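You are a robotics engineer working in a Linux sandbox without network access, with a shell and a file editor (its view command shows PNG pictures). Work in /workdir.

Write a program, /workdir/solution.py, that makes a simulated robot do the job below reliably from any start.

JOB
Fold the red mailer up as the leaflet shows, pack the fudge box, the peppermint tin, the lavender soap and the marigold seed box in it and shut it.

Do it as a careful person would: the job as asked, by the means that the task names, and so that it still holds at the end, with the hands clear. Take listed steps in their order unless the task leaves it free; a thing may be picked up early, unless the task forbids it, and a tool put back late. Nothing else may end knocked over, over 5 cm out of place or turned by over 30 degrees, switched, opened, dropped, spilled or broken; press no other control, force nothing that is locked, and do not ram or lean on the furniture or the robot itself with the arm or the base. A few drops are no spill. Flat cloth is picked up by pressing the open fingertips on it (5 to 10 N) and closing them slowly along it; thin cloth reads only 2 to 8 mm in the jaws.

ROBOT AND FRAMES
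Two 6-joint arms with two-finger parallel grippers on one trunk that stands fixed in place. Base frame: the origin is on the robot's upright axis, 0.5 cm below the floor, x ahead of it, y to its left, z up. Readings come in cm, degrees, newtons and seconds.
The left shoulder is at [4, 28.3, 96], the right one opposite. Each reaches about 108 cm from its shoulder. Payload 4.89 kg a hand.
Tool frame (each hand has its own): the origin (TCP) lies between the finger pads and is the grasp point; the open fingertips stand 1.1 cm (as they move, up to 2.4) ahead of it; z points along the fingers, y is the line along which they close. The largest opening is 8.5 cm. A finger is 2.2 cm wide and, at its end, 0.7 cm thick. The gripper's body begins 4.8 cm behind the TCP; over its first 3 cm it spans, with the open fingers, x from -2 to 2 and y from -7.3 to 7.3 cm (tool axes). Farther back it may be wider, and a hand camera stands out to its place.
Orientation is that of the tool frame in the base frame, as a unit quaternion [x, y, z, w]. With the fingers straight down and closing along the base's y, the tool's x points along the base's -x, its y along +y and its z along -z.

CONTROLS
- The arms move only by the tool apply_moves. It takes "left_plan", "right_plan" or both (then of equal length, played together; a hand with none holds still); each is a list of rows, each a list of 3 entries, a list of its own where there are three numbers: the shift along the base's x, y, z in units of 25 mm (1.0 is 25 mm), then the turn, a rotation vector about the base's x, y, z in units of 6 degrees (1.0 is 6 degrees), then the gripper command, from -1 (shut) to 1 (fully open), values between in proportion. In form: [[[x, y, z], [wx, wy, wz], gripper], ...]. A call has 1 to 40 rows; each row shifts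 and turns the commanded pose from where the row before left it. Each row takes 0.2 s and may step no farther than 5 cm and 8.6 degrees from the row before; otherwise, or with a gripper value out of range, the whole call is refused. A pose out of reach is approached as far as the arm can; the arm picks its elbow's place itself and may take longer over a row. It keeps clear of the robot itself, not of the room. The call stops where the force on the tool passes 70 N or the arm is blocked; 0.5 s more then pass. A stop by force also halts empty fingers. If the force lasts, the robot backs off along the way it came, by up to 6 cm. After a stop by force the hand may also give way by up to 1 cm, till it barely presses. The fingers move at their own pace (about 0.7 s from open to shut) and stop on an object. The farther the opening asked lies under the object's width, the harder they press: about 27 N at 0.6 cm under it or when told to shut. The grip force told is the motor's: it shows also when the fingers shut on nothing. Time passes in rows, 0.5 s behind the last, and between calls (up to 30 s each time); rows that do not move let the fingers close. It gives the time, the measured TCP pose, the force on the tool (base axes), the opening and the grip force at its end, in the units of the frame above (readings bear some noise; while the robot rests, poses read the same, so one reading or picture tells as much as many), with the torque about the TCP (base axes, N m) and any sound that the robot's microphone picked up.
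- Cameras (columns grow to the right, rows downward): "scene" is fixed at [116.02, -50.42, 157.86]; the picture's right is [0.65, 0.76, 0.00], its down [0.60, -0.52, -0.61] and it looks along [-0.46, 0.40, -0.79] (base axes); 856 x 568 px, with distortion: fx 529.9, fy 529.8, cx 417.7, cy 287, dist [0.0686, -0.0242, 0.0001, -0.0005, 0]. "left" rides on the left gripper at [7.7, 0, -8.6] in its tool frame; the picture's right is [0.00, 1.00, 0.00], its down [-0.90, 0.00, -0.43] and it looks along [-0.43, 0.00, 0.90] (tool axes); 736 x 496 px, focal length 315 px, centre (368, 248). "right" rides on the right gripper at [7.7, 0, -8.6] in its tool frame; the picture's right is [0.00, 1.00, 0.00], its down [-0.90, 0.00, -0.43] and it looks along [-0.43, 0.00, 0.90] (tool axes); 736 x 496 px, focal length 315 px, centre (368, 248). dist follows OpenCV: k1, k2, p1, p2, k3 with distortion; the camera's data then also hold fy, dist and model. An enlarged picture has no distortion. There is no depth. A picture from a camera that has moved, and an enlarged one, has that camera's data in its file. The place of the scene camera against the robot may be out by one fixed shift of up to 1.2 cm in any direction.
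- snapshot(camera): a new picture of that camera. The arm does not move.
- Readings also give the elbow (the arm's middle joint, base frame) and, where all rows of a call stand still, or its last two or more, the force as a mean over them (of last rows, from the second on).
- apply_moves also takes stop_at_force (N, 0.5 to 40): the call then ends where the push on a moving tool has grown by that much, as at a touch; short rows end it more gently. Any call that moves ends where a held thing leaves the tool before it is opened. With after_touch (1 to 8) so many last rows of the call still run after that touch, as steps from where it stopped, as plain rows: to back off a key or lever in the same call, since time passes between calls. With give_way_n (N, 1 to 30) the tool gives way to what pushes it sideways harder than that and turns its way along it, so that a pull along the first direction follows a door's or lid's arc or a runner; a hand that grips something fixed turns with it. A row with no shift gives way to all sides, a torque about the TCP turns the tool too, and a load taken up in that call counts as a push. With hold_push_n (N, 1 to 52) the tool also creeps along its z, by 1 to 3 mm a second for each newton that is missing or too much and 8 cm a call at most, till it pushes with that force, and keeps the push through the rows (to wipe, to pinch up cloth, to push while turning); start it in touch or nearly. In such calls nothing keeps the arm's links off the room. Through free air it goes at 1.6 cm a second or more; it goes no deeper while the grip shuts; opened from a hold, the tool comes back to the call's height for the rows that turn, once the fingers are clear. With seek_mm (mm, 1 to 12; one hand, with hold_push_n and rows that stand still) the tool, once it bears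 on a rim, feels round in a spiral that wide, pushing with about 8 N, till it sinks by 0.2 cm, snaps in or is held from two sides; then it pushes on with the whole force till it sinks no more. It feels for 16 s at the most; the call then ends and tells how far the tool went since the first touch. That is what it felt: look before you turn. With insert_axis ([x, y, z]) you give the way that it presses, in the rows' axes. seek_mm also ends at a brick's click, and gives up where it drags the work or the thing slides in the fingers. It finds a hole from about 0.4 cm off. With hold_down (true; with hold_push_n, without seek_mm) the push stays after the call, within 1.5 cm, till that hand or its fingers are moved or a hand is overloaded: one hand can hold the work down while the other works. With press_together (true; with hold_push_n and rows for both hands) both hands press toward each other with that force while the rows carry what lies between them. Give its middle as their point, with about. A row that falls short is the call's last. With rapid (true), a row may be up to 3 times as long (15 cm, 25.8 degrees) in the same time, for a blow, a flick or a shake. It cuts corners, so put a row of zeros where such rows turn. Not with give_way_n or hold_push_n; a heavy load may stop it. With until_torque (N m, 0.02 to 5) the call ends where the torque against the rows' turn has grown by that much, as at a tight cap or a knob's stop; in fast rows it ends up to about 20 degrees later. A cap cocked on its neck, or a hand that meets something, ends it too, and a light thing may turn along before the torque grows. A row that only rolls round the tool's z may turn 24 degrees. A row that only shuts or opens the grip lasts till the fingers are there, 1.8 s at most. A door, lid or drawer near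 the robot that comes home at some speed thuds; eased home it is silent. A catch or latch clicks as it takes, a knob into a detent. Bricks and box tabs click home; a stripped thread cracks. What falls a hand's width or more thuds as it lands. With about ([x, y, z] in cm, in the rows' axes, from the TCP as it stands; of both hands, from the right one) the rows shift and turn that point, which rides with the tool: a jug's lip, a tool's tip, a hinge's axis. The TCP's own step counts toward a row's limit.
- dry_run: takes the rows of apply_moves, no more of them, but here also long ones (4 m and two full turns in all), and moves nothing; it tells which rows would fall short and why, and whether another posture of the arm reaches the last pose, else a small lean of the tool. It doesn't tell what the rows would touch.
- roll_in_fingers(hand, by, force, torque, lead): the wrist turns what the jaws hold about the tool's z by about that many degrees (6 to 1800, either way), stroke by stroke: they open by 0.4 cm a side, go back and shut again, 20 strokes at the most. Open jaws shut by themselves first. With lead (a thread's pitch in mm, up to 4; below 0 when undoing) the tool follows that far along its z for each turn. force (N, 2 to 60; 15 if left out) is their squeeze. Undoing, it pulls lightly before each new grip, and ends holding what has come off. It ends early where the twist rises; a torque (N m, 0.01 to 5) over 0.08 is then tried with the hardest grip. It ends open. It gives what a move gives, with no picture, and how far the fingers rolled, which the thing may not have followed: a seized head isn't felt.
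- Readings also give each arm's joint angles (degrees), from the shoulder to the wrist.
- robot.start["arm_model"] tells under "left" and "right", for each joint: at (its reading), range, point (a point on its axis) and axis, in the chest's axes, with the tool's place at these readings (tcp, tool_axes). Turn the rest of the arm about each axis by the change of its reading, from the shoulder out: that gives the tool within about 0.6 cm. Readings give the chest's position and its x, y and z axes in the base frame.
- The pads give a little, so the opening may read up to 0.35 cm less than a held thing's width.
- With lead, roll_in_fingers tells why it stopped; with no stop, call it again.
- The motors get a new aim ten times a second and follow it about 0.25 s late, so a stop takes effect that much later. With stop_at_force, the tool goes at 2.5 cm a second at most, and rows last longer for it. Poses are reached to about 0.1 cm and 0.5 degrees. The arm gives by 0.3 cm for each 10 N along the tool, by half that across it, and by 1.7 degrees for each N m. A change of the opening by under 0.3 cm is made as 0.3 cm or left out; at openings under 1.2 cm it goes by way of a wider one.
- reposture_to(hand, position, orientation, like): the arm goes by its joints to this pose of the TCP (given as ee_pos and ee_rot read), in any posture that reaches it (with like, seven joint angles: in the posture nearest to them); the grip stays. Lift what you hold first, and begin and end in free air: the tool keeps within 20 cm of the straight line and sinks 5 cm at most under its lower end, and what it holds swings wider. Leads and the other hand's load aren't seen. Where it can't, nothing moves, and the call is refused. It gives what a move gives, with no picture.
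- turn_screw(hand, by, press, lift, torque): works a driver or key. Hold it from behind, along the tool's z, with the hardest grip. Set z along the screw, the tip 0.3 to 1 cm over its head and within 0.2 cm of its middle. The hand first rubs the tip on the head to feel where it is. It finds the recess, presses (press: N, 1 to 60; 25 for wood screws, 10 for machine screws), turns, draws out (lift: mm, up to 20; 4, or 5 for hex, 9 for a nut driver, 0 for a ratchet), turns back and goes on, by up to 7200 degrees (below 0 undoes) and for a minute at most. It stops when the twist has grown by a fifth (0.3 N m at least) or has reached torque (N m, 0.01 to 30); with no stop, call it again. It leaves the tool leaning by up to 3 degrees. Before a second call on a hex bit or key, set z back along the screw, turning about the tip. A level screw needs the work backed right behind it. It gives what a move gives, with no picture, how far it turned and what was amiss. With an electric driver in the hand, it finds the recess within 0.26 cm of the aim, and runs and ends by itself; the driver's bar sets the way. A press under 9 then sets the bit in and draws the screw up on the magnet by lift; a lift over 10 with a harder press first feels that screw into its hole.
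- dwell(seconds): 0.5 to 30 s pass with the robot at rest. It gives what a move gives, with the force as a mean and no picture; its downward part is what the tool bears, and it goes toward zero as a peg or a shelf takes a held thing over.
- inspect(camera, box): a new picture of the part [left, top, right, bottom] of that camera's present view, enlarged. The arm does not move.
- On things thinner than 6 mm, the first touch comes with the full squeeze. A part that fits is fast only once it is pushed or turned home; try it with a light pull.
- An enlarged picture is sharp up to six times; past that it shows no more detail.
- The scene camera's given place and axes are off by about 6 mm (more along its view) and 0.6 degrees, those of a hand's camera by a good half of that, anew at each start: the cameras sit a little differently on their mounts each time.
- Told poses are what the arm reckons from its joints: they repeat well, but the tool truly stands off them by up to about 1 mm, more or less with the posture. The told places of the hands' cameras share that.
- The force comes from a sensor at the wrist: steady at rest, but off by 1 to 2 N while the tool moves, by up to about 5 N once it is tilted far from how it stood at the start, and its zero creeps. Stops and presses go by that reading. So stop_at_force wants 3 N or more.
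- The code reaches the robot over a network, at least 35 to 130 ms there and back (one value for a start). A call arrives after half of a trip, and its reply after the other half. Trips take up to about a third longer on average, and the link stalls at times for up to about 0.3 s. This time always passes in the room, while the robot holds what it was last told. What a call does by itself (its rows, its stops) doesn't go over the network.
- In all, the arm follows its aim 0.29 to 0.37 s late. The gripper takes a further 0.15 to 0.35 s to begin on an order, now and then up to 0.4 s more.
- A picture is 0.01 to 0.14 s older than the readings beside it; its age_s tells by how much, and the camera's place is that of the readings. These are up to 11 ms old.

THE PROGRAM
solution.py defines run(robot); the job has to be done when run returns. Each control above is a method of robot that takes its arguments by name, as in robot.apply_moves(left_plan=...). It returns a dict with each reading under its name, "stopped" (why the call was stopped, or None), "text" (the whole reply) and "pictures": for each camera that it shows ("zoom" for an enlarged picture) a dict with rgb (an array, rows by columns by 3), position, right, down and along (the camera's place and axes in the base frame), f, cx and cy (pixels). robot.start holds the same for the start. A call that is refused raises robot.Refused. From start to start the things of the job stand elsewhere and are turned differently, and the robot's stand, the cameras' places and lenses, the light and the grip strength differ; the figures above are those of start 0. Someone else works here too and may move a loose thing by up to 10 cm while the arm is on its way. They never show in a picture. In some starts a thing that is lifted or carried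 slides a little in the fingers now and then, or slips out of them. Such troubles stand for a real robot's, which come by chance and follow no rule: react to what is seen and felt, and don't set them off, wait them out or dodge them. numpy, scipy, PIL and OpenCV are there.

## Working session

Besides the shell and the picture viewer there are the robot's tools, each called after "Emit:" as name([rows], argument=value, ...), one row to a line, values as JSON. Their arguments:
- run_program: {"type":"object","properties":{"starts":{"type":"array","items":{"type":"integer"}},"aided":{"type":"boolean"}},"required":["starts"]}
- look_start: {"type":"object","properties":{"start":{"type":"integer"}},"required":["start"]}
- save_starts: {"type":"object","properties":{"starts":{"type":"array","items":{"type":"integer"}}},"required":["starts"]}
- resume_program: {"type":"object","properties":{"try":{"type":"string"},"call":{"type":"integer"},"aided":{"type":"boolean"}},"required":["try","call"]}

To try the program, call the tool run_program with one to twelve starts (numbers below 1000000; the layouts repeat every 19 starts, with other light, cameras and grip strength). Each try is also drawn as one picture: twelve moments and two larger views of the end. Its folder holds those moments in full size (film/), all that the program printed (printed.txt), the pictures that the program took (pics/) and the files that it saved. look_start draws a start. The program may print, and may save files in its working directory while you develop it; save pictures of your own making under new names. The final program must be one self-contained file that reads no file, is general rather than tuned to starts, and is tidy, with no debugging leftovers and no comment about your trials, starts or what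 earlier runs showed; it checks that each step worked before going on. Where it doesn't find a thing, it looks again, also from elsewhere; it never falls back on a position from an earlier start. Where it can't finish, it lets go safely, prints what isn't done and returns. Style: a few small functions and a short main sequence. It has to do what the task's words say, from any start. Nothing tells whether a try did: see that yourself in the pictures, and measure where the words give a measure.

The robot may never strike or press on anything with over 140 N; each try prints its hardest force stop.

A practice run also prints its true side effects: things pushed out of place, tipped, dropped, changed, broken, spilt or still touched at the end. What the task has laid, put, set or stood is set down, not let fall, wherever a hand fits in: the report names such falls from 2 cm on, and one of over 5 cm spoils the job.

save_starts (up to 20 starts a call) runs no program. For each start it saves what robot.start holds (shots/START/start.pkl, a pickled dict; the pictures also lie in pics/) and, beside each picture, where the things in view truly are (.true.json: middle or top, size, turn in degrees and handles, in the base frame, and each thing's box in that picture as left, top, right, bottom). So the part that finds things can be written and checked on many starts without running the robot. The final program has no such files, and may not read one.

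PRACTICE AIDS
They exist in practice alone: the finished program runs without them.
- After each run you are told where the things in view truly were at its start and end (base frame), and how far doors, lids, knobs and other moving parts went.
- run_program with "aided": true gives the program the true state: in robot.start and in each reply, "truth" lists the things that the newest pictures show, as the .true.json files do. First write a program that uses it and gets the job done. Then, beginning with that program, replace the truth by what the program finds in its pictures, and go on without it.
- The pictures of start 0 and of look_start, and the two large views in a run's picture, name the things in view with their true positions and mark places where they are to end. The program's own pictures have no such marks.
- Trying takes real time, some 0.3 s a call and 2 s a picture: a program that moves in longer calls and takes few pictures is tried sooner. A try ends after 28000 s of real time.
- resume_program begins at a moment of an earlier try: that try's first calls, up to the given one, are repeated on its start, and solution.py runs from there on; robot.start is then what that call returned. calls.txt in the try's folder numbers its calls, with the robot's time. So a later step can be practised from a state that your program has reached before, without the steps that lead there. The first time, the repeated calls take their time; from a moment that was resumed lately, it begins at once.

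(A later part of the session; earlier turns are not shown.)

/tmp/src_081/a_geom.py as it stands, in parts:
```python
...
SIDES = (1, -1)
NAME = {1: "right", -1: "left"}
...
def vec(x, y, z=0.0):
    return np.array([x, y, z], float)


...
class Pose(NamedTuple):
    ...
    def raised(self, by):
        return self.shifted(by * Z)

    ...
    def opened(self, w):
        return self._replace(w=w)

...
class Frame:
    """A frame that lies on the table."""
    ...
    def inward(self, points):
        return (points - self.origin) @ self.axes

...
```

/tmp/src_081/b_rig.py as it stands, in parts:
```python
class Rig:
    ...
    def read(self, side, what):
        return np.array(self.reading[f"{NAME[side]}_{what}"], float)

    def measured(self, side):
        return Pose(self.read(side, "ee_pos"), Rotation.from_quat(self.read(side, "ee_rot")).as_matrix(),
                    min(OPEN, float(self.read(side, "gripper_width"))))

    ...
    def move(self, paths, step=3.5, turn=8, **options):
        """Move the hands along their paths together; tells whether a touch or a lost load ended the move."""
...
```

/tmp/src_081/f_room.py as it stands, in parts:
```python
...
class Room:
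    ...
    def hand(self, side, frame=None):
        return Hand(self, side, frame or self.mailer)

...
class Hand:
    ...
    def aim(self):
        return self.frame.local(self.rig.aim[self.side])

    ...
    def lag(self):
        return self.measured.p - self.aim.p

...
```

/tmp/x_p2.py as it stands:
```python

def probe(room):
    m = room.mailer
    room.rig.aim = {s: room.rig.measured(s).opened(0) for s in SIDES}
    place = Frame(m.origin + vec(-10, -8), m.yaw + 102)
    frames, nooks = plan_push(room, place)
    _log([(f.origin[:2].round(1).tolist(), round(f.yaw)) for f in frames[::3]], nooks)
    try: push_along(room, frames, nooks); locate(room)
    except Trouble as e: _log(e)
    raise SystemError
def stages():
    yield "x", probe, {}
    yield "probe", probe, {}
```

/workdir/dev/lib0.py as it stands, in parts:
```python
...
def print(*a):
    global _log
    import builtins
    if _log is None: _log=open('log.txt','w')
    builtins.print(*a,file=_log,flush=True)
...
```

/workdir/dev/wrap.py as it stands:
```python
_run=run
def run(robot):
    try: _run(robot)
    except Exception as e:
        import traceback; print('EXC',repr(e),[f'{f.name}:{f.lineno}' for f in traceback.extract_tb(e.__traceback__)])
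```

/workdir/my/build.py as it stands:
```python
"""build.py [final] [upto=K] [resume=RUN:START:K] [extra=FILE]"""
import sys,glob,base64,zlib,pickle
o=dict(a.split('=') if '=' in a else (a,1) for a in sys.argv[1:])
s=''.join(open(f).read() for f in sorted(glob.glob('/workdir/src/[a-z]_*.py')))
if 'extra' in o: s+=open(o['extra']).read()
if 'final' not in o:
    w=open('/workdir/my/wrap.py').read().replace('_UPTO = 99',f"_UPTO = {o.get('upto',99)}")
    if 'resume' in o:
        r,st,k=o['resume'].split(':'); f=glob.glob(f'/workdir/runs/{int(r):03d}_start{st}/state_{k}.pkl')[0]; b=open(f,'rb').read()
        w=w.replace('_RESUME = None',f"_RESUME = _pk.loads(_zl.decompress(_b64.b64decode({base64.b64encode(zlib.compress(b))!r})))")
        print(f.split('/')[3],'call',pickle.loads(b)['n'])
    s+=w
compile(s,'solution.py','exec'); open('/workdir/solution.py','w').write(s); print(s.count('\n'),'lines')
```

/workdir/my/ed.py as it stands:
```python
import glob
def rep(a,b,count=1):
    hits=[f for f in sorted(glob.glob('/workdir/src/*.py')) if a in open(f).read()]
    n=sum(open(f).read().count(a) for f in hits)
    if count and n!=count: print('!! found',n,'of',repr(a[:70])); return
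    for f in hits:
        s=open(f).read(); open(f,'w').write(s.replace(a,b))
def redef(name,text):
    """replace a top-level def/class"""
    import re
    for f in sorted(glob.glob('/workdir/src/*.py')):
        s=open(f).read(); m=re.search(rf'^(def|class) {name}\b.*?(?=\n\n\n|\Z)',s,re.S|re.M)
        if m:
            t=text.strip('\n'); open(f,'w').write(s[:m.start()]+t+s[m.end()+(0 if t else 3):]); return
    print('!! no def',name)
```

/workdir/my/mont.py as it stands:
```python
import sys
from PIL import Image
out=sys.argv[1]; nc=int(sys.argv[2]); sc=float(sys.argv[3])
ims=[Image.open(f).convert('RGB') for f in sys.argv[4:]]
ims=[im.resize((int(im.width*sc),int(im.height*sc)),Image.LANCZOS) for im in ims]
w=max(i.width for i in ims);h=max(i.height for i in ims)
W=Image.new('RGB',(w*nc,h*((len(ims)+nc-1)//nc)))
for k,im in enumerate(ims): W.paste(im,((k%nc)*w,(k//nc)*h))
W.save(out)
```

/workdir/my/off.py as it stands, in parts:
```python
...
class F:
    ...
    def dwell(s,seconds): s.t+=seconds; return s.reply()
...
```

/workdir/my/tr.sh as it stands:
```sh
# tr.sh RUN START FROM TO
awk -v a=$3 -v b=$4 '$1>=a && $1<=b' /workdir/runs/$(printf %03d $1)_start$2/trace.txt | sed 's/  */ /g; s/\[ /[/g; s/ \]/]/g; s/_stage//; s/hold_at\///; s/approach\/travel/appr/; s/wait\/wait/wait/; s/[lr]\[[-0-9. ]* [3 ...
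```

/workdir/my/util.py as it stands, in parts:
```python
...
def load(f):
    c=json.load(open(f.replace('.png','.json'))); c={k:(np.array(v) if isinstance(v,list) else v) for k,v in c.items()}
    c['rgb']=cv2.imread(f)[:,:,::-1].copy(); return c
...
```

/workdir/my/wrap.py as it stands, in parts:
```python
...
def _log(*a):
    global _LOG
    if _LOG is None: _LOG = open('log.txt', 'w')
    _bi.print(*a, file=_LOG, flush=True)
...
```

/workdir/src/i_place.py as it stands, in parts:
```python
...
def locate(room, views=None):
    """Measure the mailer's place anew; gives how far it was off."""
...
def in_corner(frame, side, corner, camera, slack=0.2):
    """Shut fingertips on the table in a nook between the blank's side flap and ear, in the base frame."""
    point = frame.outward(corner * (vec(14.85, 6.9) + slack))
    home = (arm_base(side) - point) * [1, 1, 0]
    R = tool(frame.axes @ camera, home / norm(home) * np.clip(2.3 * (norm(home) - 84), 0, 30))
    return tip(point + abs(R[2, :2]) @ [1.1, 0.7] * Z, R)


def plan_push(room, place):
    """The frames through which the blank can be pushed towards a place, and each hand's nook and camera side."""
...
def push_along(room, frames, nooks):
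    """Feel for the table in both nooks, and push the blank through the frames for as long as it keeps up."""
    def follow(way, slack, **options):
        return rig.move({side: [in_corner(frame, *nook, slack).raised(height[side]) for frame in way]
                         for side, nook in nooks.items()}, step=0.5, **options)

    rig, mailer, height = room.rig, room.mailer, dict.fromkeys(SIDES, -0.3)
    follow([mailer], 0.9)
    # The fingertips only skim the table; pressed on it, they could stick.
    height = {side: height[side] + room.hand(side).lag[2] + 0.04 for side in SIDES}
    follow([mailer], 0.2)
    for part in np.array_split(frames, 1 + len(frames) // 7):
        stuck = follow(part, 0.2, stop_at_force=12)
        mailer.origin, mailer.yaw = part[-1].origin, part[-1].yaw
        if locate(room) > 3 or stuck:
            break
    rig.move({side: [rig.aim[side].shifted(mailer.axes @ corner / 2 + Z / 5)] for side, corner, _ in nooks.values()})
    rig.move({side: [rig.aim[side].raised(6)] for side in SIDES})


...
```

```bash
cd /workdir; tail -n +3 runs/092_start203/log.txt | cut -c1-220; sh my/tr.sh 92 203 0 70 | cut -c1-200; tail -22 runs/092_start203/calls.txt | grep apply
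```

```text
  loc 26 p3 push_along 4.7 n291 e[-1  1  0] 0 
  loc 31 p6 probe 0.0 n363 e[0 1 0] 0 
EXC SystemError() ['run:1988', 'run:1874', 'carry_out:1860', 'g:1963', 'probe:1888']
END 31 t=140 
20 push_along/follow l[-15.8 7.8 2.4] F[2 -2 7] w0.0 g59 r[15.7 -7.8 2.5] F[1 2 8] w0.0 g55 e[-1 1 0] -0 
21 push_along/follow l[-15.1 7. 2.4] F[-1 1 0] w0.0 g59 r[15. -7.1 2.5] F[1 0 0] w0.0 g54 e[-1 1 0] -0 
22 push_along/follow l[-10.5 5.2 2.7] F[0 0 6] w0.0 g64 r[22.3 9.8 2.6] F[1 -1 0] w0.0 g54 e[21 62 0] 28 
23 push_along/follow l[-10.5 5.2 2.7] F[0 0 6] w0.0 g64 r[22.5 10.2 2.5] F[0 0 0] w0.0 g55 e[21 63 0] 29 
27 probe/push_along l[-12.1 5.7 2.7] F[2 -2 3] w0.0 g64 r[20.1 -6.8 2.7] F[1 0 0] w0.0 g54 e[-1 1 0] 0 
28 probe/push_along l[-12.1 5.7 8.7] F[0 0 0] w0.0 g59 r[20.1 -6.8 8.7] F[0 0 -1] w0.0 g54 e[-1 1 0] 0 
50 112.4 s apply_moves
52 119.3 s apply_moves
59 125.0 s apply_moves
60 126.4 s apply_moves
61 135.2 s apply_moves
62 136.3 s apply_moves
66 138.8 s apply_moves
67 140.0 s apply_moves
```

```bash
cd /workdir; python3 - <<'E'
import sys; sys.path.insert(0,'my')
from ed import *
rep('''    # The fingertips only skim the table; pressed on it, they could stick.
    height = {side: height[side] + room.hand(side).lag[2] + 0.04 for side in SIDES}
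''','''    height = {side: height[side] + room.hand(side).lag[2] - 0.07 for side in SIDES}
''')
E
python3 my/build.py resume=83:203:1 extra=/tmp/x_p2.py
```

```text
083_start203 call 17
1989 lines
```

Emit:
resume_program(try="083_start203", call=56, aided=true)

```text
start 203: the program ran to its end; ended at 133 s after 13 calls; force stops 0; side effects: none; picture: runs/093_start203/film.png
truly, at the start (base frame, cm): red mailer middle [62.1, 5.6, 73.7], turned -171.0 degrees; fudge box middle [31.7, -17.3, 74.6], turned 98.0 degrees; red mailer inside top [62.2, 5.2, 73.9], turned -171.0 degrees; peppermint tin middle [41.3, -7.0, 74.4], turned -176.0 degrees; lavender soap middle [87.1, -11.5, 74.5], turned 130.0 degrees; marigold seed box middle [97.3, 0.1, 74.5], turned 81.0 degrees; mailer leaflet middle [71.5, 31.5, 86.9], turned -1.0 degrees; red mailer right lid wing middle [54.5, -13.3, 73.7], turned to 0.0 degrees (shut 90.0, open 0.0); red mailer front wall middle [60.8, 14.3, 73.7], turned to 0.0 degrees (shut 90.0, open 0.0); red mailer left front ear middle [72.1, 16.0, 73.7], turned to -0.0 degrees (shut 90.0, open 0.0); red mailer tuck flap middle [66.2, -19.8, 73.7], turned to -0.0 degrees (shut 90.0, open 0.0); red mailer lid middle [64.9, -11.6, 73.7], turned to -0.0 degrees (shut 90.0, open 0.0); red mailer right back ear middle [52.2, -4.7, 73.7], turned to 0.0 degrees (shut 90.0, open 0.0); red mailer right front ear middle [49.4, 12.4, 73.7], turned to -0.0 degrees (shut 90.0, open 0.0); red mailer back wall middle [63.5, -3.1, 73.7], turned to -0.0 degrees (shut 90.0, open 0.0); red mailer left outer wall middle [74.5, 7.6, 73.7], turned to -0.0 degrees (shut 90.0, open 0.0)
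truly, at the end (base frame, cm): red mailer middle [60.8, 4.9, 73.7], turned -168.0 degrees; fudge box middle [31.7, -17.3, 74.6], turned 98.0 degrees; red mailer inside top [60.9, 4.5, 73.9], turned -168.0 degrees; peppermint tin middle [30.1, 19.2, 74.4], turned -111.0 degrees; lavender soap middle [96.0, -15.0, 74.5], turned -163.0 degrees; marigold seed box middle [97.3, 0.1, 74.5], turned 81.0 degrees; red mailer right front ear middle [47.8, 11.0, 73.7], turned to 0.1 degrees (shut 90.0, open 0.0); red mailer left back ear middle [73.8, -1.2, 73.8], turned to 0.3 degrees (shut 90.0, open 0.0); red mailer right wall top middle [45.2, 1.6, 73.7], turned to 0.0 degrees (shut 90.0, open 0.0); red mailer left wall top middle [76.4, 8.2, 73.7], turned to 0.0 degrees (shut 90.0, open 0.0); red mailer right outer wall middle [48.6, 2.3, 73.7], turned to -0.0 degrees (shut 90.0, open 0.0); red mailer left outer wall middle [73.0, 7.5, 73.7], turned to -0.0 degrees (shut 90.0, open 0.0); red mailer right inner wall middle [41.8, 0.9, 73.7], turned to 0.0 degrees (shut 90.0, open 0.0); red mailer left inner wall middle [79.8, 8.9, 73.7], turned to 0.0 degrees (shut 90.0, open 0.0); red mailer left lid wing middle [74.7, -10.0, 73.7], turned to 0.0 degrees (shut 90.0, open 0.0); red mailer front wall middle [59.0, 13.5, 73.7], turned to 0.1 degrees (shut 90.0, open 0.0)
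truly, parts that move: red mailer right lid wing turns from 90 (shut) to 0 (open) degrees: 0 at the start, 0 to 0 on the way, 0 at the end; red mailer front wall turns from 90 (shut) to 0 (open) degrees: 0 at the start, 0 to 0.1 on the way, 0.1 at the end; red mailer left front ear turns from 90 (shut) to 0 (open) degrees: -0 at the start, -0 to -0 on the way, -0 at the end; red mailer tuck flap turns from 90 (shut) to 0 (open) degrees: -0 at the start, -0 to -0 on the way, -0 at the end; red mailer lid turns from 90 (shut) to 0 (open) degrees: -0 at the start, -0 to -0 on the way, -0 at the end; red mailer right back ear turns from 90 (shut) to 0 (open) degrees: 0 at the start, 0 to 0 on the way, 0 at the end; red mailer right front ear turns from 90 (shut) to 0 (open) degrees: -0 at the start, -0 to 0.1 on the way, 0.1 at the end; red mailer back wall turns from 90 (shut) to 0 (open) degrees: -0 at the start, -0 to -0 on the way, -0 at the end
```

```bash
cd /workdir; tail -n +3 runs/093_start203/log.txt | cut -c1-220; sh my/tr.sh 93 203 0 70 | cut -c1-200; tail -22 runs/093_start203/calls.txt | grep apply
```

```text
  loc 25 p3 push_along 14.2 n267 e[-1  1  0] -0 
  loc 30 p6 probe 0.1 n372 e[0 1 0] -0 
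EXC SystemError() ['run:1987', 'run:1873', 'carry_out:1859', 'g:1962', 'probe:1887']
END 30 t=132 
20 push_along/follow l[-15.8 7.8 2.4] F[1 -2 7] w0.0 g59 r[15.7 -7.8 2.5] F[2 3 8] w0.0 g55 e[-1 1 0] -0 
21 push_along/follow l[-15.1 7.1 2.4] F[-2 1 2] w0.0 g59 r[15. -7.2 2.5] F[2 0 3] w0.0 g54 e[-1 1 0] -0 
22 push_along/follow l[-13.8 6.7 2.5] F[-2 1 0] w0.0 g60 r[16.5 -5.5 2.5] F[3 1 2] w0.0 g54 e[13 7 0] 3 
26 probe/push_along l[-15.3 7.5 2.7] F[0 0 -1] w0.0 g60 r[15.1 -7.3 2.7] F[0 0 0] w0.0 g55 e[-1 1 0] -0 
27 probe/push_along l[-15.3 7.5 8.7] F[0 0 0] w0.0 g60 r[15.1 -7.3 8.7] F[0 1 0] w0.0 g54 e[-1 1 0] -0 
48 105.1 s apply_moves
50 112.4 s apply_moves
52 119.3 s apply_moves
59 124.9 s apply_moves
60 126.3 s apply_moves
61 128.5 s apply_moves
65 130.8 s apply_moves
66 132.1 s apply_moves
```

```bash
cd /workdir; cat > /tmp/x_p3.py <<'E'

def probe(room):
    m = room.mailer; rig = room.rig
    room.rig.aim = {s: room.rig.measured(s).opened(0) for s in SIDES}
    place = Frame(m.origin + vec(-10, -8), m.yaw + 102)
    frames, nooks = plan_push(room, place)
    def follow(way, slack, **options):
        r = rig.move({side: [in_corner(frame, *nook, slack).raised(height[side]) for frame in way]
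                         for side, nook in nooks.items()}, step=STEP, **options)
        f = way[-1]
        _log(_P.n, round(f.yaw), *[f"{NAME[s][0]} d{(100*(rig.measured(s).p-in_corner(f,*nooks[s],slack).p)@f.axes).round()} F{(rig.read(s,'ft_force')@f.axes).round()} T{(100*rig.read(s,'torque')@f.axes).round()} g{rig.read(s,'grasp_force'):.0f}" for s in SIDES], (10*f.inward(np.array(_P.T['red mailer']['centre']))).round(), round(_P.T['red mailer']['yaw']-f.yaw))
    STEP = 0.7
    height = dict.fromkeys(SIDES, -0.3)
    try:
        follow([m], 0.9)
        height = {side: height[side] + room.hand(side).lag[2] - 0.07 for side in SIDES}
        follow([m], 0.2)
        for f in frames: follow([f], 0.2)
    except Trouble as e: _log(e)
    raise SystemError
def stages():
    yield "x", probe, {}
    yield "probe", probe, {}
E
python3 my/build.py resume=83:203:1 extra=/tmp/x_p3.py
```

```text
083_start203 call 17
1999 lines
```

Emit:
resume_program(try="083_start203", call=56, aided=true)

```text
start 203: the program ran to its end; ended at 156 s after 23 calls; force stops 0; side effects: gift box right front ear is still touched; gift box right side is still touched; gift box left side is still touched; picture: runs/094_start203/film.png
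truly, at the start (base frame, cm): red mailer middle [62.1, 5.6, 73.7], turned -171.0 degrees; fudge box middle [31.7, -17.3, 74.6], turned 98.0 degrees; red mailer inside top [62.2, 5.2, 73.9], turned -171.0 degrees; peppermint tin middle [41.3, -7.0, 74.4], turned -176.0 degrees; lavender soap middle [87.1, -11.5, 74.5], turned 130.0 degrees; marigold seed box middle [97.3, 0.1, 74.5], turned 81.0 degrees; mailer leaflet middle [71.5, 31.5, 86.9], turned -1.0 degrees; red mailer right lid wing middle [54.5, -13.3, 73.7], turned to 0.0 degrees (shut 90.0, open 0.0); red mailer front wall middle [60.8, 14.3, 73.7], turned to 0.0 degrees (shut 90.0, open 0.0); red mailer left front ear middle [72.1, 16.0, 73.7], turned to -0.0 degrees (shut 90.0, open 0.0); red mailer tuck flap middle [66.2, -19.8, 73.7], turned to -0.0 degrees (shut 90.0, open 0.0); red mailer lid middle [64.9, -11.6, 73.7], turned to -0.0 degrees (shut 90.0, open 0.0); red mailer right back ear middle [52.2, -4.7, 73.7], turned to 0.0 degrees (shut 90.0, open 0.0); red mailer right front ear middle [49.4, 12.4, 73.7], turned to -0.0 degrees (shut 90.0, open 0.0); red mailer back wall middle [63.5, -3.1, 73.7], turned to -0.0 degrees (shut 90.0, open 0.0); red mailer left outer wall middle [74.5, 7.6, 73.7], turned to -0.0 degrees (shut 90.0, open 0.0)
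truly, at the end (base frame, cm): red mailer middle [52.2, -2.7, 73.7], turned -70.0 degrees; fudge box middle [31.7, -17.3, 74.6], turned 98.0 degrees; red mailer inside top [52.6, -2.5, 73.9], turned -70.0 degrees; peppermint tin middle [30.1, 19.2, 74.4], turned -111.0 degrees; lavender soap middle [96.0, -15.0, 74.5], turned -163.0 degrees; marigold seed box middle [97.3, 0.1, 74.5], turned 81.0 degrees; red mailer right front ear middle [48.0, -16.4, 73.7], turned to -0.0 degrees (shut 90.0, open 0.0); red mailer left back ear middle [56.4, 11.1, 73.7], turned to 0.0 degrees (shut 90.0, open 0.0); red mailer left wall top middle [46.7, 12.4, 73.7], turned to 0.1 degrees (shut 90.0, open 0.0); red mailer right wall top middle [57.7, -17.7, 73.7], turned to 0.2 degrees (shut 90.0, open 0.0); red mailer right outer wall middle [56.5, -14.4, 73.7], turned to -0.0 degrees (shut 90.0, open 0.0); red mailer left outer wall middle [47.9, 9.1, 73.7], turned to -0.0 degrees (shut 90.0, open 0.0); red mailer left inner wall middle [45.5, 15.6, 73.7], turned to 0.0 degrees (shut 90.0, open 0.0); red mailer right inner wall middle [58.8, -20.9, 73.8], turned to 0.0 degrees (shut 90.0, open 0.0); red mailer left lid wing middle [65.0, 13.2, 73.7], turned to 0.0 degrees (shut 90.0, open 0.0); red mailer front wall middle [43.9, -5.7, 73.7], turned to 0.0 degrees (shut 90.0, open 0.0)
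truly, parts that move: red mailer right lid wing turns from 90 (shut) to 0 (open) degrees: 0 at the start, 0 to 0 on the way, 0 at the end; red mailer front wall turns from 90 (shut) to 0 (open) degrees: 0 at the start, 0 to 0 on the way, 0 at the end; red mailer left front ear turns from 90 (shut) to 0 (open) degrees: -0 at the start, -0 to -0 on the way, -0 at the end; red mailer tuck flap turns from 90 (shut) to 0 (open) degrees: -0 at the start, -0 to -0 on the way, -0 at the end; red mailer lid turns from 90 (shut) to 0 (open) degrees: -0 at the start, -0 to -0 on the way, -0 at the end; red mailer right back ear turns from 90 (shut) to 0 (open) degrees: 0 at the start, 0 to 0 on the way, 0 at the end; red mailer right front ear turns from 90 (shut) to 0 (open) degrees: -0 at the start, -0 to -0 on the way, -0 at the end; red mailer back wall turns from 90 (shut) to 0 (open) degrees: -0 at the start, -0 to -0 on the way, -0 at the end
```

```bash
cd /workdir; cat runs/094_start203/log.txt | sed 's/\. / /g; s/\.\]/]/g; s/  */ /g' | cut -c1-220
```

```text
#1 probe call 19 t=121
20 -171 r d[0 4 4] F[1 1 7] T[-6 -5 4] g55 l d[-8 -2 2] F[ 2 -1 7] T[-4 -4 1] g59 [-1 1 2] 0
21 -171 r d[5 2 9] F[ 2 -1 2] T[-3 5 2] g54 l d[-7 2 2] F[-2 1 3] T[ 1 -1 1] g59 [-1 1 2] 0
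22 -171 r d[2 3 9] F[ 2 -1 2] T[-9 5 2] g54 l d[-5 1 1] F[-2 1 3] T[ 2 -0 1] g60 [-1 1 2] 0
23 -165 r d[-5 -4 8] F[-1 -3 2] T[-2 -9 0] g56 l d[-1 -2 2] F[-0 -0 2] T[ 2 -1 0] g60 [-4 -1 2] -1
24 -160 r d[ 3 -1 5] F[-1 -3 2] T[-9 1 1] g63 l d[-8 -1 1] F[-2 1 3] T[-8 -0 1] g60 [-4 -0 2] 0
25 -154 r d[-1 -5 8] F[-0 -3 2] T[-7 2 -1] g56 l d[-0 -2 2] F[-1 1 3] T[ 0 -1 3] g60 [-4 -0 2] -1
26 -148 r d[ 3 -1 7] F[-1 -3 3] T[0 2 2] g64 l d[-4 -0 4] F[-1 1 4] T[-6 -1 2] g60 [-4 -1 2] -1
27 -143 r d[ 5 -7 8] F[-0 -3 4] T[-4 6 -1] g64 l d[-6 2 2] F[-2 1 2] T[-9 -6 -1] g59 [-4 -1 2] -1
28 -137 r d[ 1 -8 8] F[-1 -4 4] T[-3 -4 0] g64 l d[-1 -2 2] F[-1 2 3] T[-8 -1 -2] g59 [-4 -0 2] -1
29 -131 r d[ -0 -11 8] F[-1 -3 4] T[-4 -0 1] g64 l d[-3 0 0] F[-1 2 2] T[-5 -5 1] g59 [-5 -1 2] -1
30 -126 r d[-1 -5 8] F[-1 -2 2] T[ 4 1 -1] g54 l d[-2 0 3] F[-1 2 2] T[-12 3 -1] g59 [-4 -0 2] -1
31 -120 r d[ 0 -9 10] F[-1 -3 4] T[5 5 2] g64 l d[3 2 3] F[-1 2 3] T[ 2 3 -1] g60 [-4 0 2] -1
32 -114 r d[-5 -2 7] F[-1 -3 4] T[-1 -1 1] g62 l d[2 8 3] F[-0 3 3] T[ 1 -4 -2] g59 [-4 0 2] -1
33 -109 r d[ 0 -3 6] F[ 1 -3 4] T[6 4 0] g56 l d[5 8 1] F[0 3 3] T[-12 -1 -1] g59 [-3 0 2] -1
34 -103 r d[ 4 -5 7] F[-1 -1 3] T[-3 -1 0] g54 l d[2 9 4] F[1 2 3] T[-3 2 -3] g60 [-2 0 2] -1
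35 -97 r d[-0 -4 7] F[ 0 -1 3] T[ 2 5 -2] g55 l d[ 6 12 1] F[1 2 2] T[ 6 -2 -1] g59 [2 1 2] -1
36 -92 r d[0 1 6] F[ 1 -2 3] T[ 3 2 -3] g54 l d[4 8 4] F[1 4 4] T[-1 4 -1] g63 [3 1 2] -1
37 -86 r d[3 0 5] F[ 1 -2 3] T[9 8 0] g54 l d[3 3 3] F[2 3 3] T[-10 6 -1] g59 [ 3 -0 2] -1
38 -80 r d[3 5 5] F[ 1 -0 2] T[6 5 0] g54 l d[-0 10 2] F[1 3 3] T[ 0 -3 -1] g64 [3 1 2] -1
39 -75 r d[ 1 -0 8] F[ 1 -2 3] T[ 1 4 -2] g55 l d[2 6 3] F[1 3 3] T[-0 -4 -1] g59 [3 0 2] -1
40 -69 r d[ 2 -1 7] F[ 0 -2 3] T[ 5 1 -1] g54 l d[7 8 3] F[1 2 3] T[-6 -8 2] g59 [4 1 2] -1
EXC SystemError() ['run:1997', 'run:1873', 'carry_out:1859', 'g:1972', 'probe:1897']
END 40 t=156 
```

```bash
cd /workdir; python3 - <<'E'
import sys; sys.path.insert(0,'my')
from ed import *
redef('push_along','''
def push_along(room, frames, nooks):
    """Feel for the table in both nooks, and push the blank through the frames for as long as it keeps up."""
    def follow(way, slack):  # Slowly, since the fingertips rub on the table.
        rig.move({side: [in_corner(frame, *nook, slack).raised(height[side]) for frame in way]
                  for side, nook in nooks.items()}, step=0.7)

    rig, mailer, height = room.rig, room.mailer, dict.fromkeys(SIDES, -0.3)
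    follow([mailer], 0.9)
    height = {side: height[side] + room.hand(side).lag[2] - 0.07 for side in SIDES}
    follow([mailer], 0.2)
    for part in np.array_split(frames, 1 + len(frames) // 7):
        follow(part, 0.2)
        mailer.origin, mailer.yaw = part[-1].origin, part[-1].yaw
        if locate(room) > 3:
            break
    height = dict.fromkeys(SIDES, 0.2)
    follow(part[-1:], 0.7)
    rig.move({side: [rig.aim[side].raised(6)] for side in SIDES})
''')
E
ls runs/082_start210/pics | grep -c scene.png; ls runs/082_start210/pics | grep scene.png | tr '\n' ' '
```

```text
37
000_scene.png 006_scene.png 012_scene.png 043_scene.png 046_scene.png 050_scene.png 058_scene.png 082_scene.png 088_scene.png 109_scene.png 121_scene.png 137_scene.png 143_scene.png 207_scene.png 234_scene.png 239_scene.png 266_scene.png 271_scene.png 296_scene.png 301_scene.png 326_scene.png 331_scene.png 377_scene.png 416_scene.png 437_scene.png 442_scene.png 462_scene.png 467_scene.png 474_scene.png 489_scene.png 546_scene.png 569_scene.png 592_scene.png 705_scene.png 719_scene.png 726_scene.png 747_scene.png 
```

```bash
cd /workdir; python3 - <<'E'
import cv2,glob,json,numpy as np
fs=sorted(glob.glob('runs/082_start210/pics/*_scene.png'))
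j=json.load(open(fs[0].replace('.png','.json'))); print(list(j)[:12])
def proj(p):
    d=np.array(p)-j['position']; return j['cx']+j['f']*d@j['right']/(d@j['along']), j['cy']+j['f']*d@j['down']/(d@j['along'])
u,v=map(int,proj([88,36.5,88])); print(u,v)
g=lambda f: cv2.imread(f,0)
t=g(fs[1])[v-25:v+25,u-25:u+25]
for f in fs:
    r=cv2.matchTemplate(g(f)[v-45:v+45,u-45:u+45],t,cv2.TM_CCOEFF_NORMED); _,m,_,l=cv2.minMaxLoc(r); print(f[-13:-10],l[0]-20,l[1]-20,round(m,1),end=' | ')
E
```

```text
['position', 'right', 'down', 'along', 'f', 'cx', 'cy', 'fy', 'dist', 'model', 'age_s']
705 189
000 0 0 1.0 | 006 0 0 1.0 | 012 0 0 1.0 | 043 0 0 1.0 | 046 0 0 1.0 | 050 0 0 1.0 | 058 0 0 1.0 | 082 0 0 1.0 | 088 0 0 1.0 | 109 0 0 1.0 | 121 -6 16 0.6 | 137 0 0 1.0 | 143 0 0 1.0 | 207 0 0 1.0 | 234 0 0 1.0 | 239 0 0 1.0 | 266 0 0 1.0 | 271 0 0 1.0 | 296 0 0 1.0 | 301 0 0 1.0 | 326 0 0 1.0 | 331 0 0 1.0 | 377 0 0 1.0 | 416 0 0 1.0 | 437 0 0 1.0 | 442 0 0 1.0 | 462 0 0 1.0 | 467 0 0 1.0 | 474 0 0 1.0 | 489 0 0 1.0 | 546 0 0 1.0 | 569 0 0 1.0 | 592 0 0 1.0 | 705 1 -4 1.0 | 719 1 -4 1.0 | 726 1 -4 1.0 | 747 1 -4 1.0 | 
```

```bash
cd /workdir; ls runs/082_start210/pics | grep png | awk -F_ '$1>=585 && $1<=730' | tr '\n' ' '; echo; cat src/h_goods.py
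```

```text
592_scene.png 593_left.png 594_right.png 606_left.png 659_left.png 705_scene.png 706_left.png 707_right.png 719_scene.png 720_left.png 721_right.png 726_scene.png 727_left.png 728_right.png 
# ---------------------------------------------------------------- handling the goods

class Load(NamedTuple):
    """A good in a hand; the good's frame is the place where it was picked up."""
    side: int
    good: Good
    grasp: Pose


def may_lie_at(room, name, spot):
    """Whether a spot is on the table, within reach and not taken by another good."""
    return (room.table_gap(spot) > -5 and room.leaflet_gap(spot) > 1
            and min(norm(spot - arm_base(side)) for side in SIDES) < 116
            and all(norm(spot - other.origin) > 3 for other in room.goods.values() if other.name != name))


def sight(room, views, name):
    """Note where the pictures show a good; tells whether they do.  One that is where it was is believed sooner."""
    before, finds = room.goods.get(name), []
    for view in views:
        for doubt, rough, outline in sightings(view, name, room.mailer.origin[2]):
            if doubt < 2.3 and may_lie_at(room, name, rough.origin):
                good, oddness = fit_good(rough, view, outline)
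                expected = before is not None and norm(good.origin - before.origin) < 2.5
                finds.append((np.hypot(doubt, oddness) - 0.5 * expected, good))
    doubt, good = min(finds, key=lambda find: find[0], default=(np.inf, None))
    if doubt < 2.15:
        room.goods[name] = good
    return doubt < 2.15


def search(room, name):
    if not any(sight(room, views, name) for views in look_around(room)):
        raise Trouble(f"the {name} was not found")


def grasp(good, turn=0, skew=0, lean=20):
    """The jaws across a good, in its frame; a hand that leans far takes it by the near end."""
    length, width = good.size[:2] if turn % 180 == 0 else good.size[1::-1]
    point = heading(turn) * (length / 2 - 1.6) * (lean > 20) + (0.45 + 1.1 * sin(lean)) * Z
    return tip(point, tool(heading(turn + skew), lean * heading(turn + skew)), width)


def awkwardness(room, side, poses, name):
    """The cost of coming down on a good, for each of the grasping poses in the base frame."""
    poses = stacked(poses)
    return sum(room.strain(side, pose) + room.crowding(side, pose.opened(np.minimum(poses.w + 2.6, OPEN)), skip=name)
               for pose in (poses, poses.raised(6)))


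def best_grasp(room, good, plain):
    """Awkwardness, side and pose of the best grasp; only the plain ones fit into the mailer."""
    turns = (0, 180) if plain or good.size[0] > 7.1 else (0, 90, 180, 270)
    kinds = list(product(turns, [0], [20]) if plain else product(turns, (0, -12, 12, -24, 24), (20, 0, 34, 44, 54)))
    poses, choices = [grasp(good, *kind) for kind in kinds], []
    for side in SIDES:
        costs = awkwardness(room, side, map(good.world, poses), good.name)
        for cost, pose, (turn, skew, lean) in zip(costs, poses, kinds):
            way = unwound(side, good.world(pose)) - unwound(side, room.rig.aim[side])
            bother = 4 * abs(sin(turn)) + abs(lean - 20) / 10 + norm(way[:3]) / 40 + norm(way[3:]) / 90
            bother += abs(skew) * (2 if good.name in CARTONS else 0.15)
            choices.append((cost + bother, cost, side, pose))
    return min(choices, key=lambda choice: choice[0])[1:]


def squeeze_firmly(hand, width):
    """Close the jaws on a rigid good; tells whether they found it."""
    for under in (0.4, 0.8, 1.2):
        hand.go(hand.aim.opened(width - under))
        hand.wait(1)
        if hand.holds(8):
            return True
    return False


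def squeeze_lightly(hand, width):
    """Close the jaws on a carton till they just press; tells whether they found it.

    They are never asked for a full millimetre less than they read, as that would make them drive hard.
    """
    wide, opening = hand.aim, max(hand.aim.w - 1.9, width + 0.7)
    while opening > width - 0.8:
        hand.go(wide.opened(opening))
        hand.wait(1)
        if hand.holds(1 if hand.measured.w - opening > 0.045 else 2):
            return True
        opening = min(hand.measured.w - 0.07, opening - 0.01)
        hand.go(wide)
    return False


def pick_up(room, name, plain):
    """Take a good, looking once more from just above it; tells whether a hand holds it."""
    before = room.goods[name]
    _, side, pose = best_grasp(room, before, plain)
    rest(room, -side)
    room.hand(side, before).travel(pose.backed(5).raised(5).opened(OPEN))
    if not sight(room, room.look(NAME[side]), name):
        search(room, name)
        return False
    good = room.goods[name]
    _, best_side, pose = best_grasp(room, good, plain)
    hand = room.hand(side, good)
    if best_side != side or norm(good.origin - before.origin) > 3:
        return False
    hand.travel(pose.raised(4).opened(OPEN))
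    slant = 3.5 * abs(pose.R[0, 1] * pose.R[1, 1])  # How much wider a good is when it is taken askew.
    wide = min(OPEN, pose.w + slant + 2.6)
    hand.go(pose.opened(wide), step=0.5, stop_at_force=6)
    squeeze = squeeze_lightly if name in CARTONS else squeeze_firmly
    if hand.measured.p[2] < pose.p[2] + 0.6 and squeeze(hand, pose.w):
        room.rig.load = Load(side, room.goods.pop(name), pose)
        hand.go(hand.aim.raised(1.5), step=0.8)
        return True
    hand.go(hand.aim.opened(wide).raised(6))
    return False


def set_down(room, frame, path, leeway=1.5):
    """Carry the load along a path, lower it to the last pose or till it touches, and let go.

    Tells whether it arrived; a good that has slipped out is taken to lie under the hand.
    """
    side, good, grasp_pose = room.rig.load
    hand = room.hand(side, frame)
    path = [pose.opened(hand.aim.w) for pose in path]
    if hand.holds():
        hand.travel(path[0])
    if hand.holds():
        hand.go(*path[1:], path[-1].raised(-0.5), step=0.35, stop_at_force=4)
    arrived, seated = hand.holds(), norm(hand.measured.p - path[-1].p) < leeway
    if arrived and not seated:
        hand.go(hand.aim.raised(1), path[0].raised(2), step=1.5)
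        raise Trouble(f"the {good.name} met something on its way")
    now = room.rig.aim[side]
    yaw = bearing(now.R[:, 1]) - bearing(grasp_pose.R[:, 1])
    origin = vec(*(now.p - rot(Z, yaw) @ grasp_pose.p)[:2], good.origin[2])
    room.rig.load, room.goods[good.name] = None, Good(good.name, origin, yaw, good.size)
    hand.go(hand.aim.opened(min(OPEN, hand.measured.w + 1)))
    hand.go(hand.aim.raised(3), step=1.5)
    if arrived:
        hand.go(hand.aim._replace(p=path[0].p).raised(2), step=1.5)
    return arrived


def free_spot(room, good, side, pose, zone):
    """A frame on the table, clear of a zone and of the other goods, from which a good is easily taken."""
    spots = map_points(good.origin[2])[::2, ::2][room.table[::2, ::2] > 4]
    spots = spots[spots[:, 0] > 25]
    cost = norm(spots - good.origin) / 8
    cost += shortfall(room.table_gap(spots) - 7) + shortfall(room.leaflet_gap(spots) - 10)
    gap = cKDTree(zone[:, :2]).query(spots[:, :2])[0]
    cost += 3 * shortfall(gap - 9) + shortfall(gap - 14) / 8 + shortfall(norm(spots - room.work_spot) - 31) / 8
    for other in room.goods.values():
        cost += shortfall(norm(spots - other.origin) - 12)
    nearest = np.argsort(cost)[:400]
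    frames = [Frame(spot, bearing(arm_base(side) - spot) + 180 * (pose.R[0, 0] < 0)) for spot in spots[nearest]]
    plain = grasp(good, 180 * (pose.R[0, 0] < 0))
    cost = cost[nearest] + sum(awkwardness(room, side, [frame.world(each) for frame in frames], good.name)
                               for each in (pose, plain.shifted(-3 * plain.R[:, 0] * [1, 1, 0])))
    return frames[cost.argmin()]


def move_aside(room, name, zone):
    """Try once to put a good on a free spot."""
    if pick_up(room, name, plain=False):
        side, good, pose = room.rig.load
        set_down(room, free_spot(room, good, side, pose, zone), [pose.raised(1.5), pose])


def clear_zone(room, zone):
    """Move the goods off these points of the table; tells whether any lay there."""
    tree = cKDTree(zone[:, :2])
    for attempt in range(12):
        in_way = [name for name, good in room.goods.items() if tree.query(good.cloud()[:, :2])[0].min() < 2.5]
        if not in_way:
            return attempt > 0
        move_aside(room, in_way[0], zone)
    raise Trouble("the goods could not be moved out of the way")


def way_in(good, s):
    """The path of a hand that lays a good on the mailer's left or right stack, tilted away from the side wall."""
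    slot = Frame(vec(3.3 * s, 0.5, CARD), -90)
    pose = slot.world(grasp(good)).swung(slot.origin, Y, -10 * s).raised(0.35)
    entry = pose.shifted(-1.1 * Y).raised(WALL_TOP + 1.5)
    return [entry.shifted(-8 * Y), entry, entry.raised(-3), pose.raised(2), pose]


def lies_inside(room, name, side):
    """Look into the mailer for a good's colour."""
    room.hand(side).travel(tip(vec(0, -1, 13), tool(-Y, -12 * Y), OPEN))
    (view,) = room.look(NAME[side])
    mouth = view.silhouette([room.mailer.outward(grid([-8, 8], [-5, 5], [WALL_TOP]))])
    return ndimage.binary_opening(coloured_like(view, name) & mouth, iterations=4).sum() > 800


def pack(room, name, s):
    for _ in range(10):
        good = room.goods[name]
        if (abs(room.mailer.inward(good.origin)[:2]) < [12, 10]).all() and lies_inside(room, name, 1):
            break
        if best_grasp(room, good, plain=True)[0] > 8:
            move_aside(room, name, room.mailer.cloud())
        elif pick_up(room, name, plain=True):
            hand, path = room.hand(room.rig.load.side), way_in(room.rig.load.good, s)
            if hand.holds():
                hand.travel(path[0].opened(hand.aim.w))
                locate(room)
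            if set_down(room, room.mailer, path, leeway=3.6):
                break
            rest(room)
            sight(room, room.look(), name)
    else:
        raise Trouble(f"the {name} could not be packed")
    del room.goods[name]
```

```bash
cd /workdir; P=runs/082_start210/pics; python3 my/mont.py /tmp/m.png 2 0.9 $P/592_scene.png $P/606_left.png $P/705_scene.png $P/659_left.png; for n in 606 659; do python3 -c "
import json;j=json.load(open('$P/${n}_left.json'));print({k:j[k] for k in ('position','along')})"; done; grep -n snapshot runs/082_start210/calls.txt | tail -19 | tr '\n' ';'
```

```text
{'position': [86.2, 0.1, 83.05], 'along': [0.9509, -0.2478, -0.1856]}
{'position': [32.44, 30.07, 91.87], 'along': [0.6534, -0.2904, -0.6991]}
529:529 969.8 s snapshot;541:541 1000.5 s snapshot;550:550 1018.6 s snapshot;551:551 1018.8 s snapshot;552:552 1019.0 s snapshot;564:564 1051.5 s snapshot;615:615 1129.4 s snapshot;660:660 1195.5 s snapshot;661:661 1195.6 s snapshot;662:662 1195.8 s snapshot;674:674 1227.0 s snapshot;675:675 1227.1 s snapshot;676:676 1227.3 s snapshot;681:681 1236.9 s snapshot;682:682 1237.1 s snapshot;683:683 1237.2 s snapshot;702:702 1280.0 s snapshot;703:703 1280.2 s snapshot;704:704 1280.3 s snapshot;
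```

View /tmp/m.png

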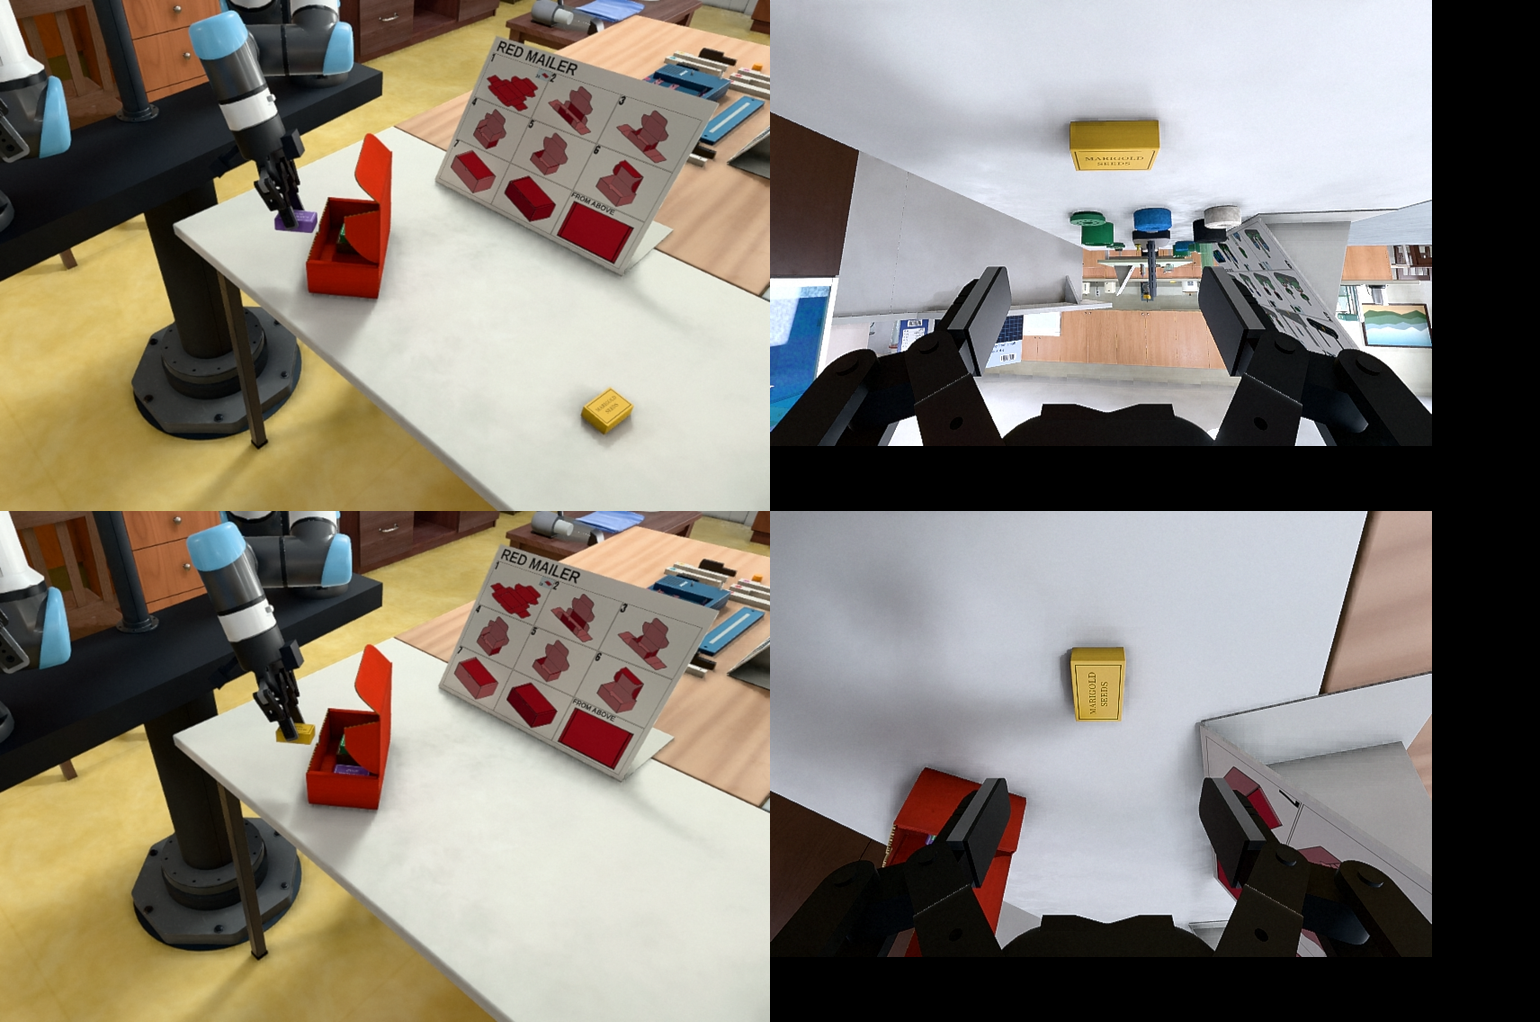

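```bash
cd /workdir; awk '$1>=552 && $1<=620 {printf "%s:%s%s ", $1,$2,substr($4,1,1)}' runs/082_start210/calls.txt; echo; sed -n '/^def on_leaflet/,/^def map_points/p' src/e_things.py | head -60
cat > solution.py <<'E'
def run(robot):
    r=robot.snapshot(camera='scene')
    for t in r['truth']:
        if 'leaflet' in t['name'] or 'marig' in t['name']: print(t['name'],t['centre'],t['yaw'],t['size'])
    r=robot.dwell(seconds=.5)
    print({k:v for k,v in r.items() if k.startswith('left')})
E
```

```text
552:1019.0s 553:1021.2a 554:1022.3d 555:1030.9a 556:1033.6a 557:1034.7a 558:1035.7a 559:1038.0a 560:1043.2a 561:1044.3d 562:1050.4a 563:1051.5d 564:1051.5s 565:1053.7a 566:1054.8d 567:1057.2a 568:1058.6a 569:1060.2d 570:1061.5a 571:1062.7a 572:1064.3d 573:1065.5a 574:1066.8a 575:1068.3d 576:1069.6a 577:1071.0a 578:1072.6d 579:1074.0a 580:1075.3a 581:1076.8d 582:1078.3a 583:1079.5a 584:1081.1d 585:1082.4a 586:1083.6a 587:1085.2d 588:1086.7a 589:1088.1a 590:1089.7d 591:1090.9a 592:1092.2a 593:1093.7d 594:1095.0a 595:1096.4a 596:1098.0d 597:1099.2a 598:1100.5a 599:1102.0d 600:1103.3a 601:1104.7a 602:1106.3d 603:1107.5a 604:1109.0a 605:1110.5d 606:1111.6a 607:1117.7a 608:1118.7d 609:1120.7a 610:1121.9a 611:1123.0a 612:1123.8a 613:1128.3a 614:1129.4d 615:1129.4s 616:1131.7a 617:1132.8d 618:1135.1a 619:1136.3a 620:1137.9d 
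```

Emit:
resume_program(try="082_start210", call=564, aided=true)

```text
start 210: the program ran to its end; ended at 1053 s after 2 calls; force stops 0; side effects: none; picture: runs/095_start210/film.png
truly, at the start (base frame, cm): red mailer middle [72.5, -5.5, 73.9], turned -10.0 degrees; fudge box middle [33.3, 6.1, 74.8], turned 86.0 degrees; red mailer inside top [72.6, -5.1, 74.0], turned -10.0 degrees; peppermint tin middle [44.1, -11.5, 74.7], turned 99.0 degrees; lavender soap middle [96.2, 7.0, 74.8], turned 144.0 degrees; marigold seed box middle [103.5, -3.5, 74.7], turned 76.0 degrees; mailer leaflet middle [74.1, 36.5, 87.0], turned -6.0 degrees; red mailer tuck flap middle [77.0, 19.8, 73.9], turned to -0.0 degrees (shut 90.0, open 0.0); red mailer left front ear middle [59.6, -12.0, 73.9], turned to -0.0 degrees (shut 90.0, open 0.0); red mailer left lid wing middle [65.2, 13.6, 73.9], turned to 0.0 degrees (shut 90.0, open 0.0); red mailer front wall middle [70.9, -14.1, 73.9], turned to 0.0 degrees (shut 90.0, open 0.0); red mailer lid middle [75.6, 11.7, 73.9], turned to -0.0 degrees (shut 90.0, open 0.0); red mailer left outer wall middle [60.2, -3.3, 73.9], turned to -0.0 degrees (shut 90.0, open 0.0); red mailer left wall top middle [56.7, -2.6, 73.9], turned to 0.0 degrees (shut 90.0, open 0.0); red mailer left inner wall middle [53.4, -2.0, 73.9], turned to 0.0 degrees (shut 90.0, open 0.0); red mailer right lid wing middle [85.9, 9.9, 73.9], turned to 0.0 degrees (shut 90.0, open 0.0)
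truly, at the end (base frame, cm): red mailer middle [56.3, -1.5, 73.9], turned -57.0 degrees; fudge box middle [54.9, 1.4, 75.1], turned -147.0 degrees; red mailer inside top [56.7, -1.3, 74.0], turned -57.0 degrees; peppermint tin middle [55.0, 1.5, 77.1], turned 33.0 degrees; lavender soap middle [58.6, -4.0, 75.1], turned -147.0 degrees; marigold seed box middle [103.5, -3.5, 74.7], turned 76.0 degrees; fine blue sponge middle [128.4, -3.0, 75.0], turned -6.0 degrees; green cup lid middle [127.4, -12.9, 74.4], turned -6.0 degrees; red mailer right lid wing middle [63.6, -6.4, 85.7], turned to 92.8 degrees (shut 90.0, open 0.0); ceramic filter ring middle [129.4, 7.0, 75.0], turned -6.0 degrees; red mailer lid middle [61.1, 1.6, 85.7], turned to 0.7 degrees (shut 90.0, open 0.0); red mailer right wall top middle [61.2, -9.0, 80.2], turned to 90.9 degrees (shut 90.0, open 0.0); red mailer back wall middle [61.1, 1.6, 77.1], turned to 89.4 degrees (shut 90.0, open 0.0); red mailer right outer wall middle [61.4, -9.3, 77.1], turned to 89.6 degrees (shut 90.0, open 0.0); red mailer tuck flap middle [59.4, 0.5, 93.1], turned to 45.0 degrees (shut 90.0, open 0.0); black end cap middle [137.4, -3.9, 74.6], turned 174.0 degrees
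truly, parts that move: red mailer tuck flap turns from 90 (shut) to 0 (open) degrees: -0 at the start, -0 to 81.4 on the way, 45 at the end; red mailer left front ear turns from 90 (shut) to 0 (open) degrees: -0 at the start, -53.9 to 160.6 on the way, 89.5 at the end; red mailer left lid wing turns from 90 (shut) to 0 (open) degrees: 0 at the start, 0 to 161.5 on the way, 92.5 at the end; red mailer front wall turns from 90 (shut) to 0 (open) degrees: 0 at the start, 0 to 153.6 on the way, 89.5 at the end; red mailer lid turns from 90 (shut) to 0 (open) degrees: -0 at the start, -13.1 to 16.3 on the way, 0.7 at the end; red mailer left outer wall turns from 90 (shut) to 0 (open) degrees: -0 at the start, -0 to 90.3 on the way, 89.6 at the end; red mailer left wall top turns from 90 (shut) to 0 (open) degrees: 0 at the start, 0 to 98.4 on the way, 94.9 at the end; red mailer left inner wall turns from 90 (shut) to 0 (open) degrees: 0 at the start, 0 to 102.5 on the way, 85.5 at the end
marigold seed box [103.5, -3.5, 74.7] 76.0 [5.6, 3.7, 1.9]
{'left_ee_pos': [97.31, -2.71, 84.23], 'left_ee_rot': [0.114, 0.884, -0.057, 0.449], 'left_ft_force': [-0.7, 0.4, -1.5], 'left_mean force': [-0.66, 0.49, -1.56], 'left_torque': [-0.09, -0.25, -0.01], 'left_gripper_width': 8.48, 'left_grasp_force': 0.0, 'left_joint angles': [19.5, 73.2, 0.0, 43.9, 170.7, 94.0, 2.8], 'left_elbow': [44.1, 27.79, 108.3]}
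```

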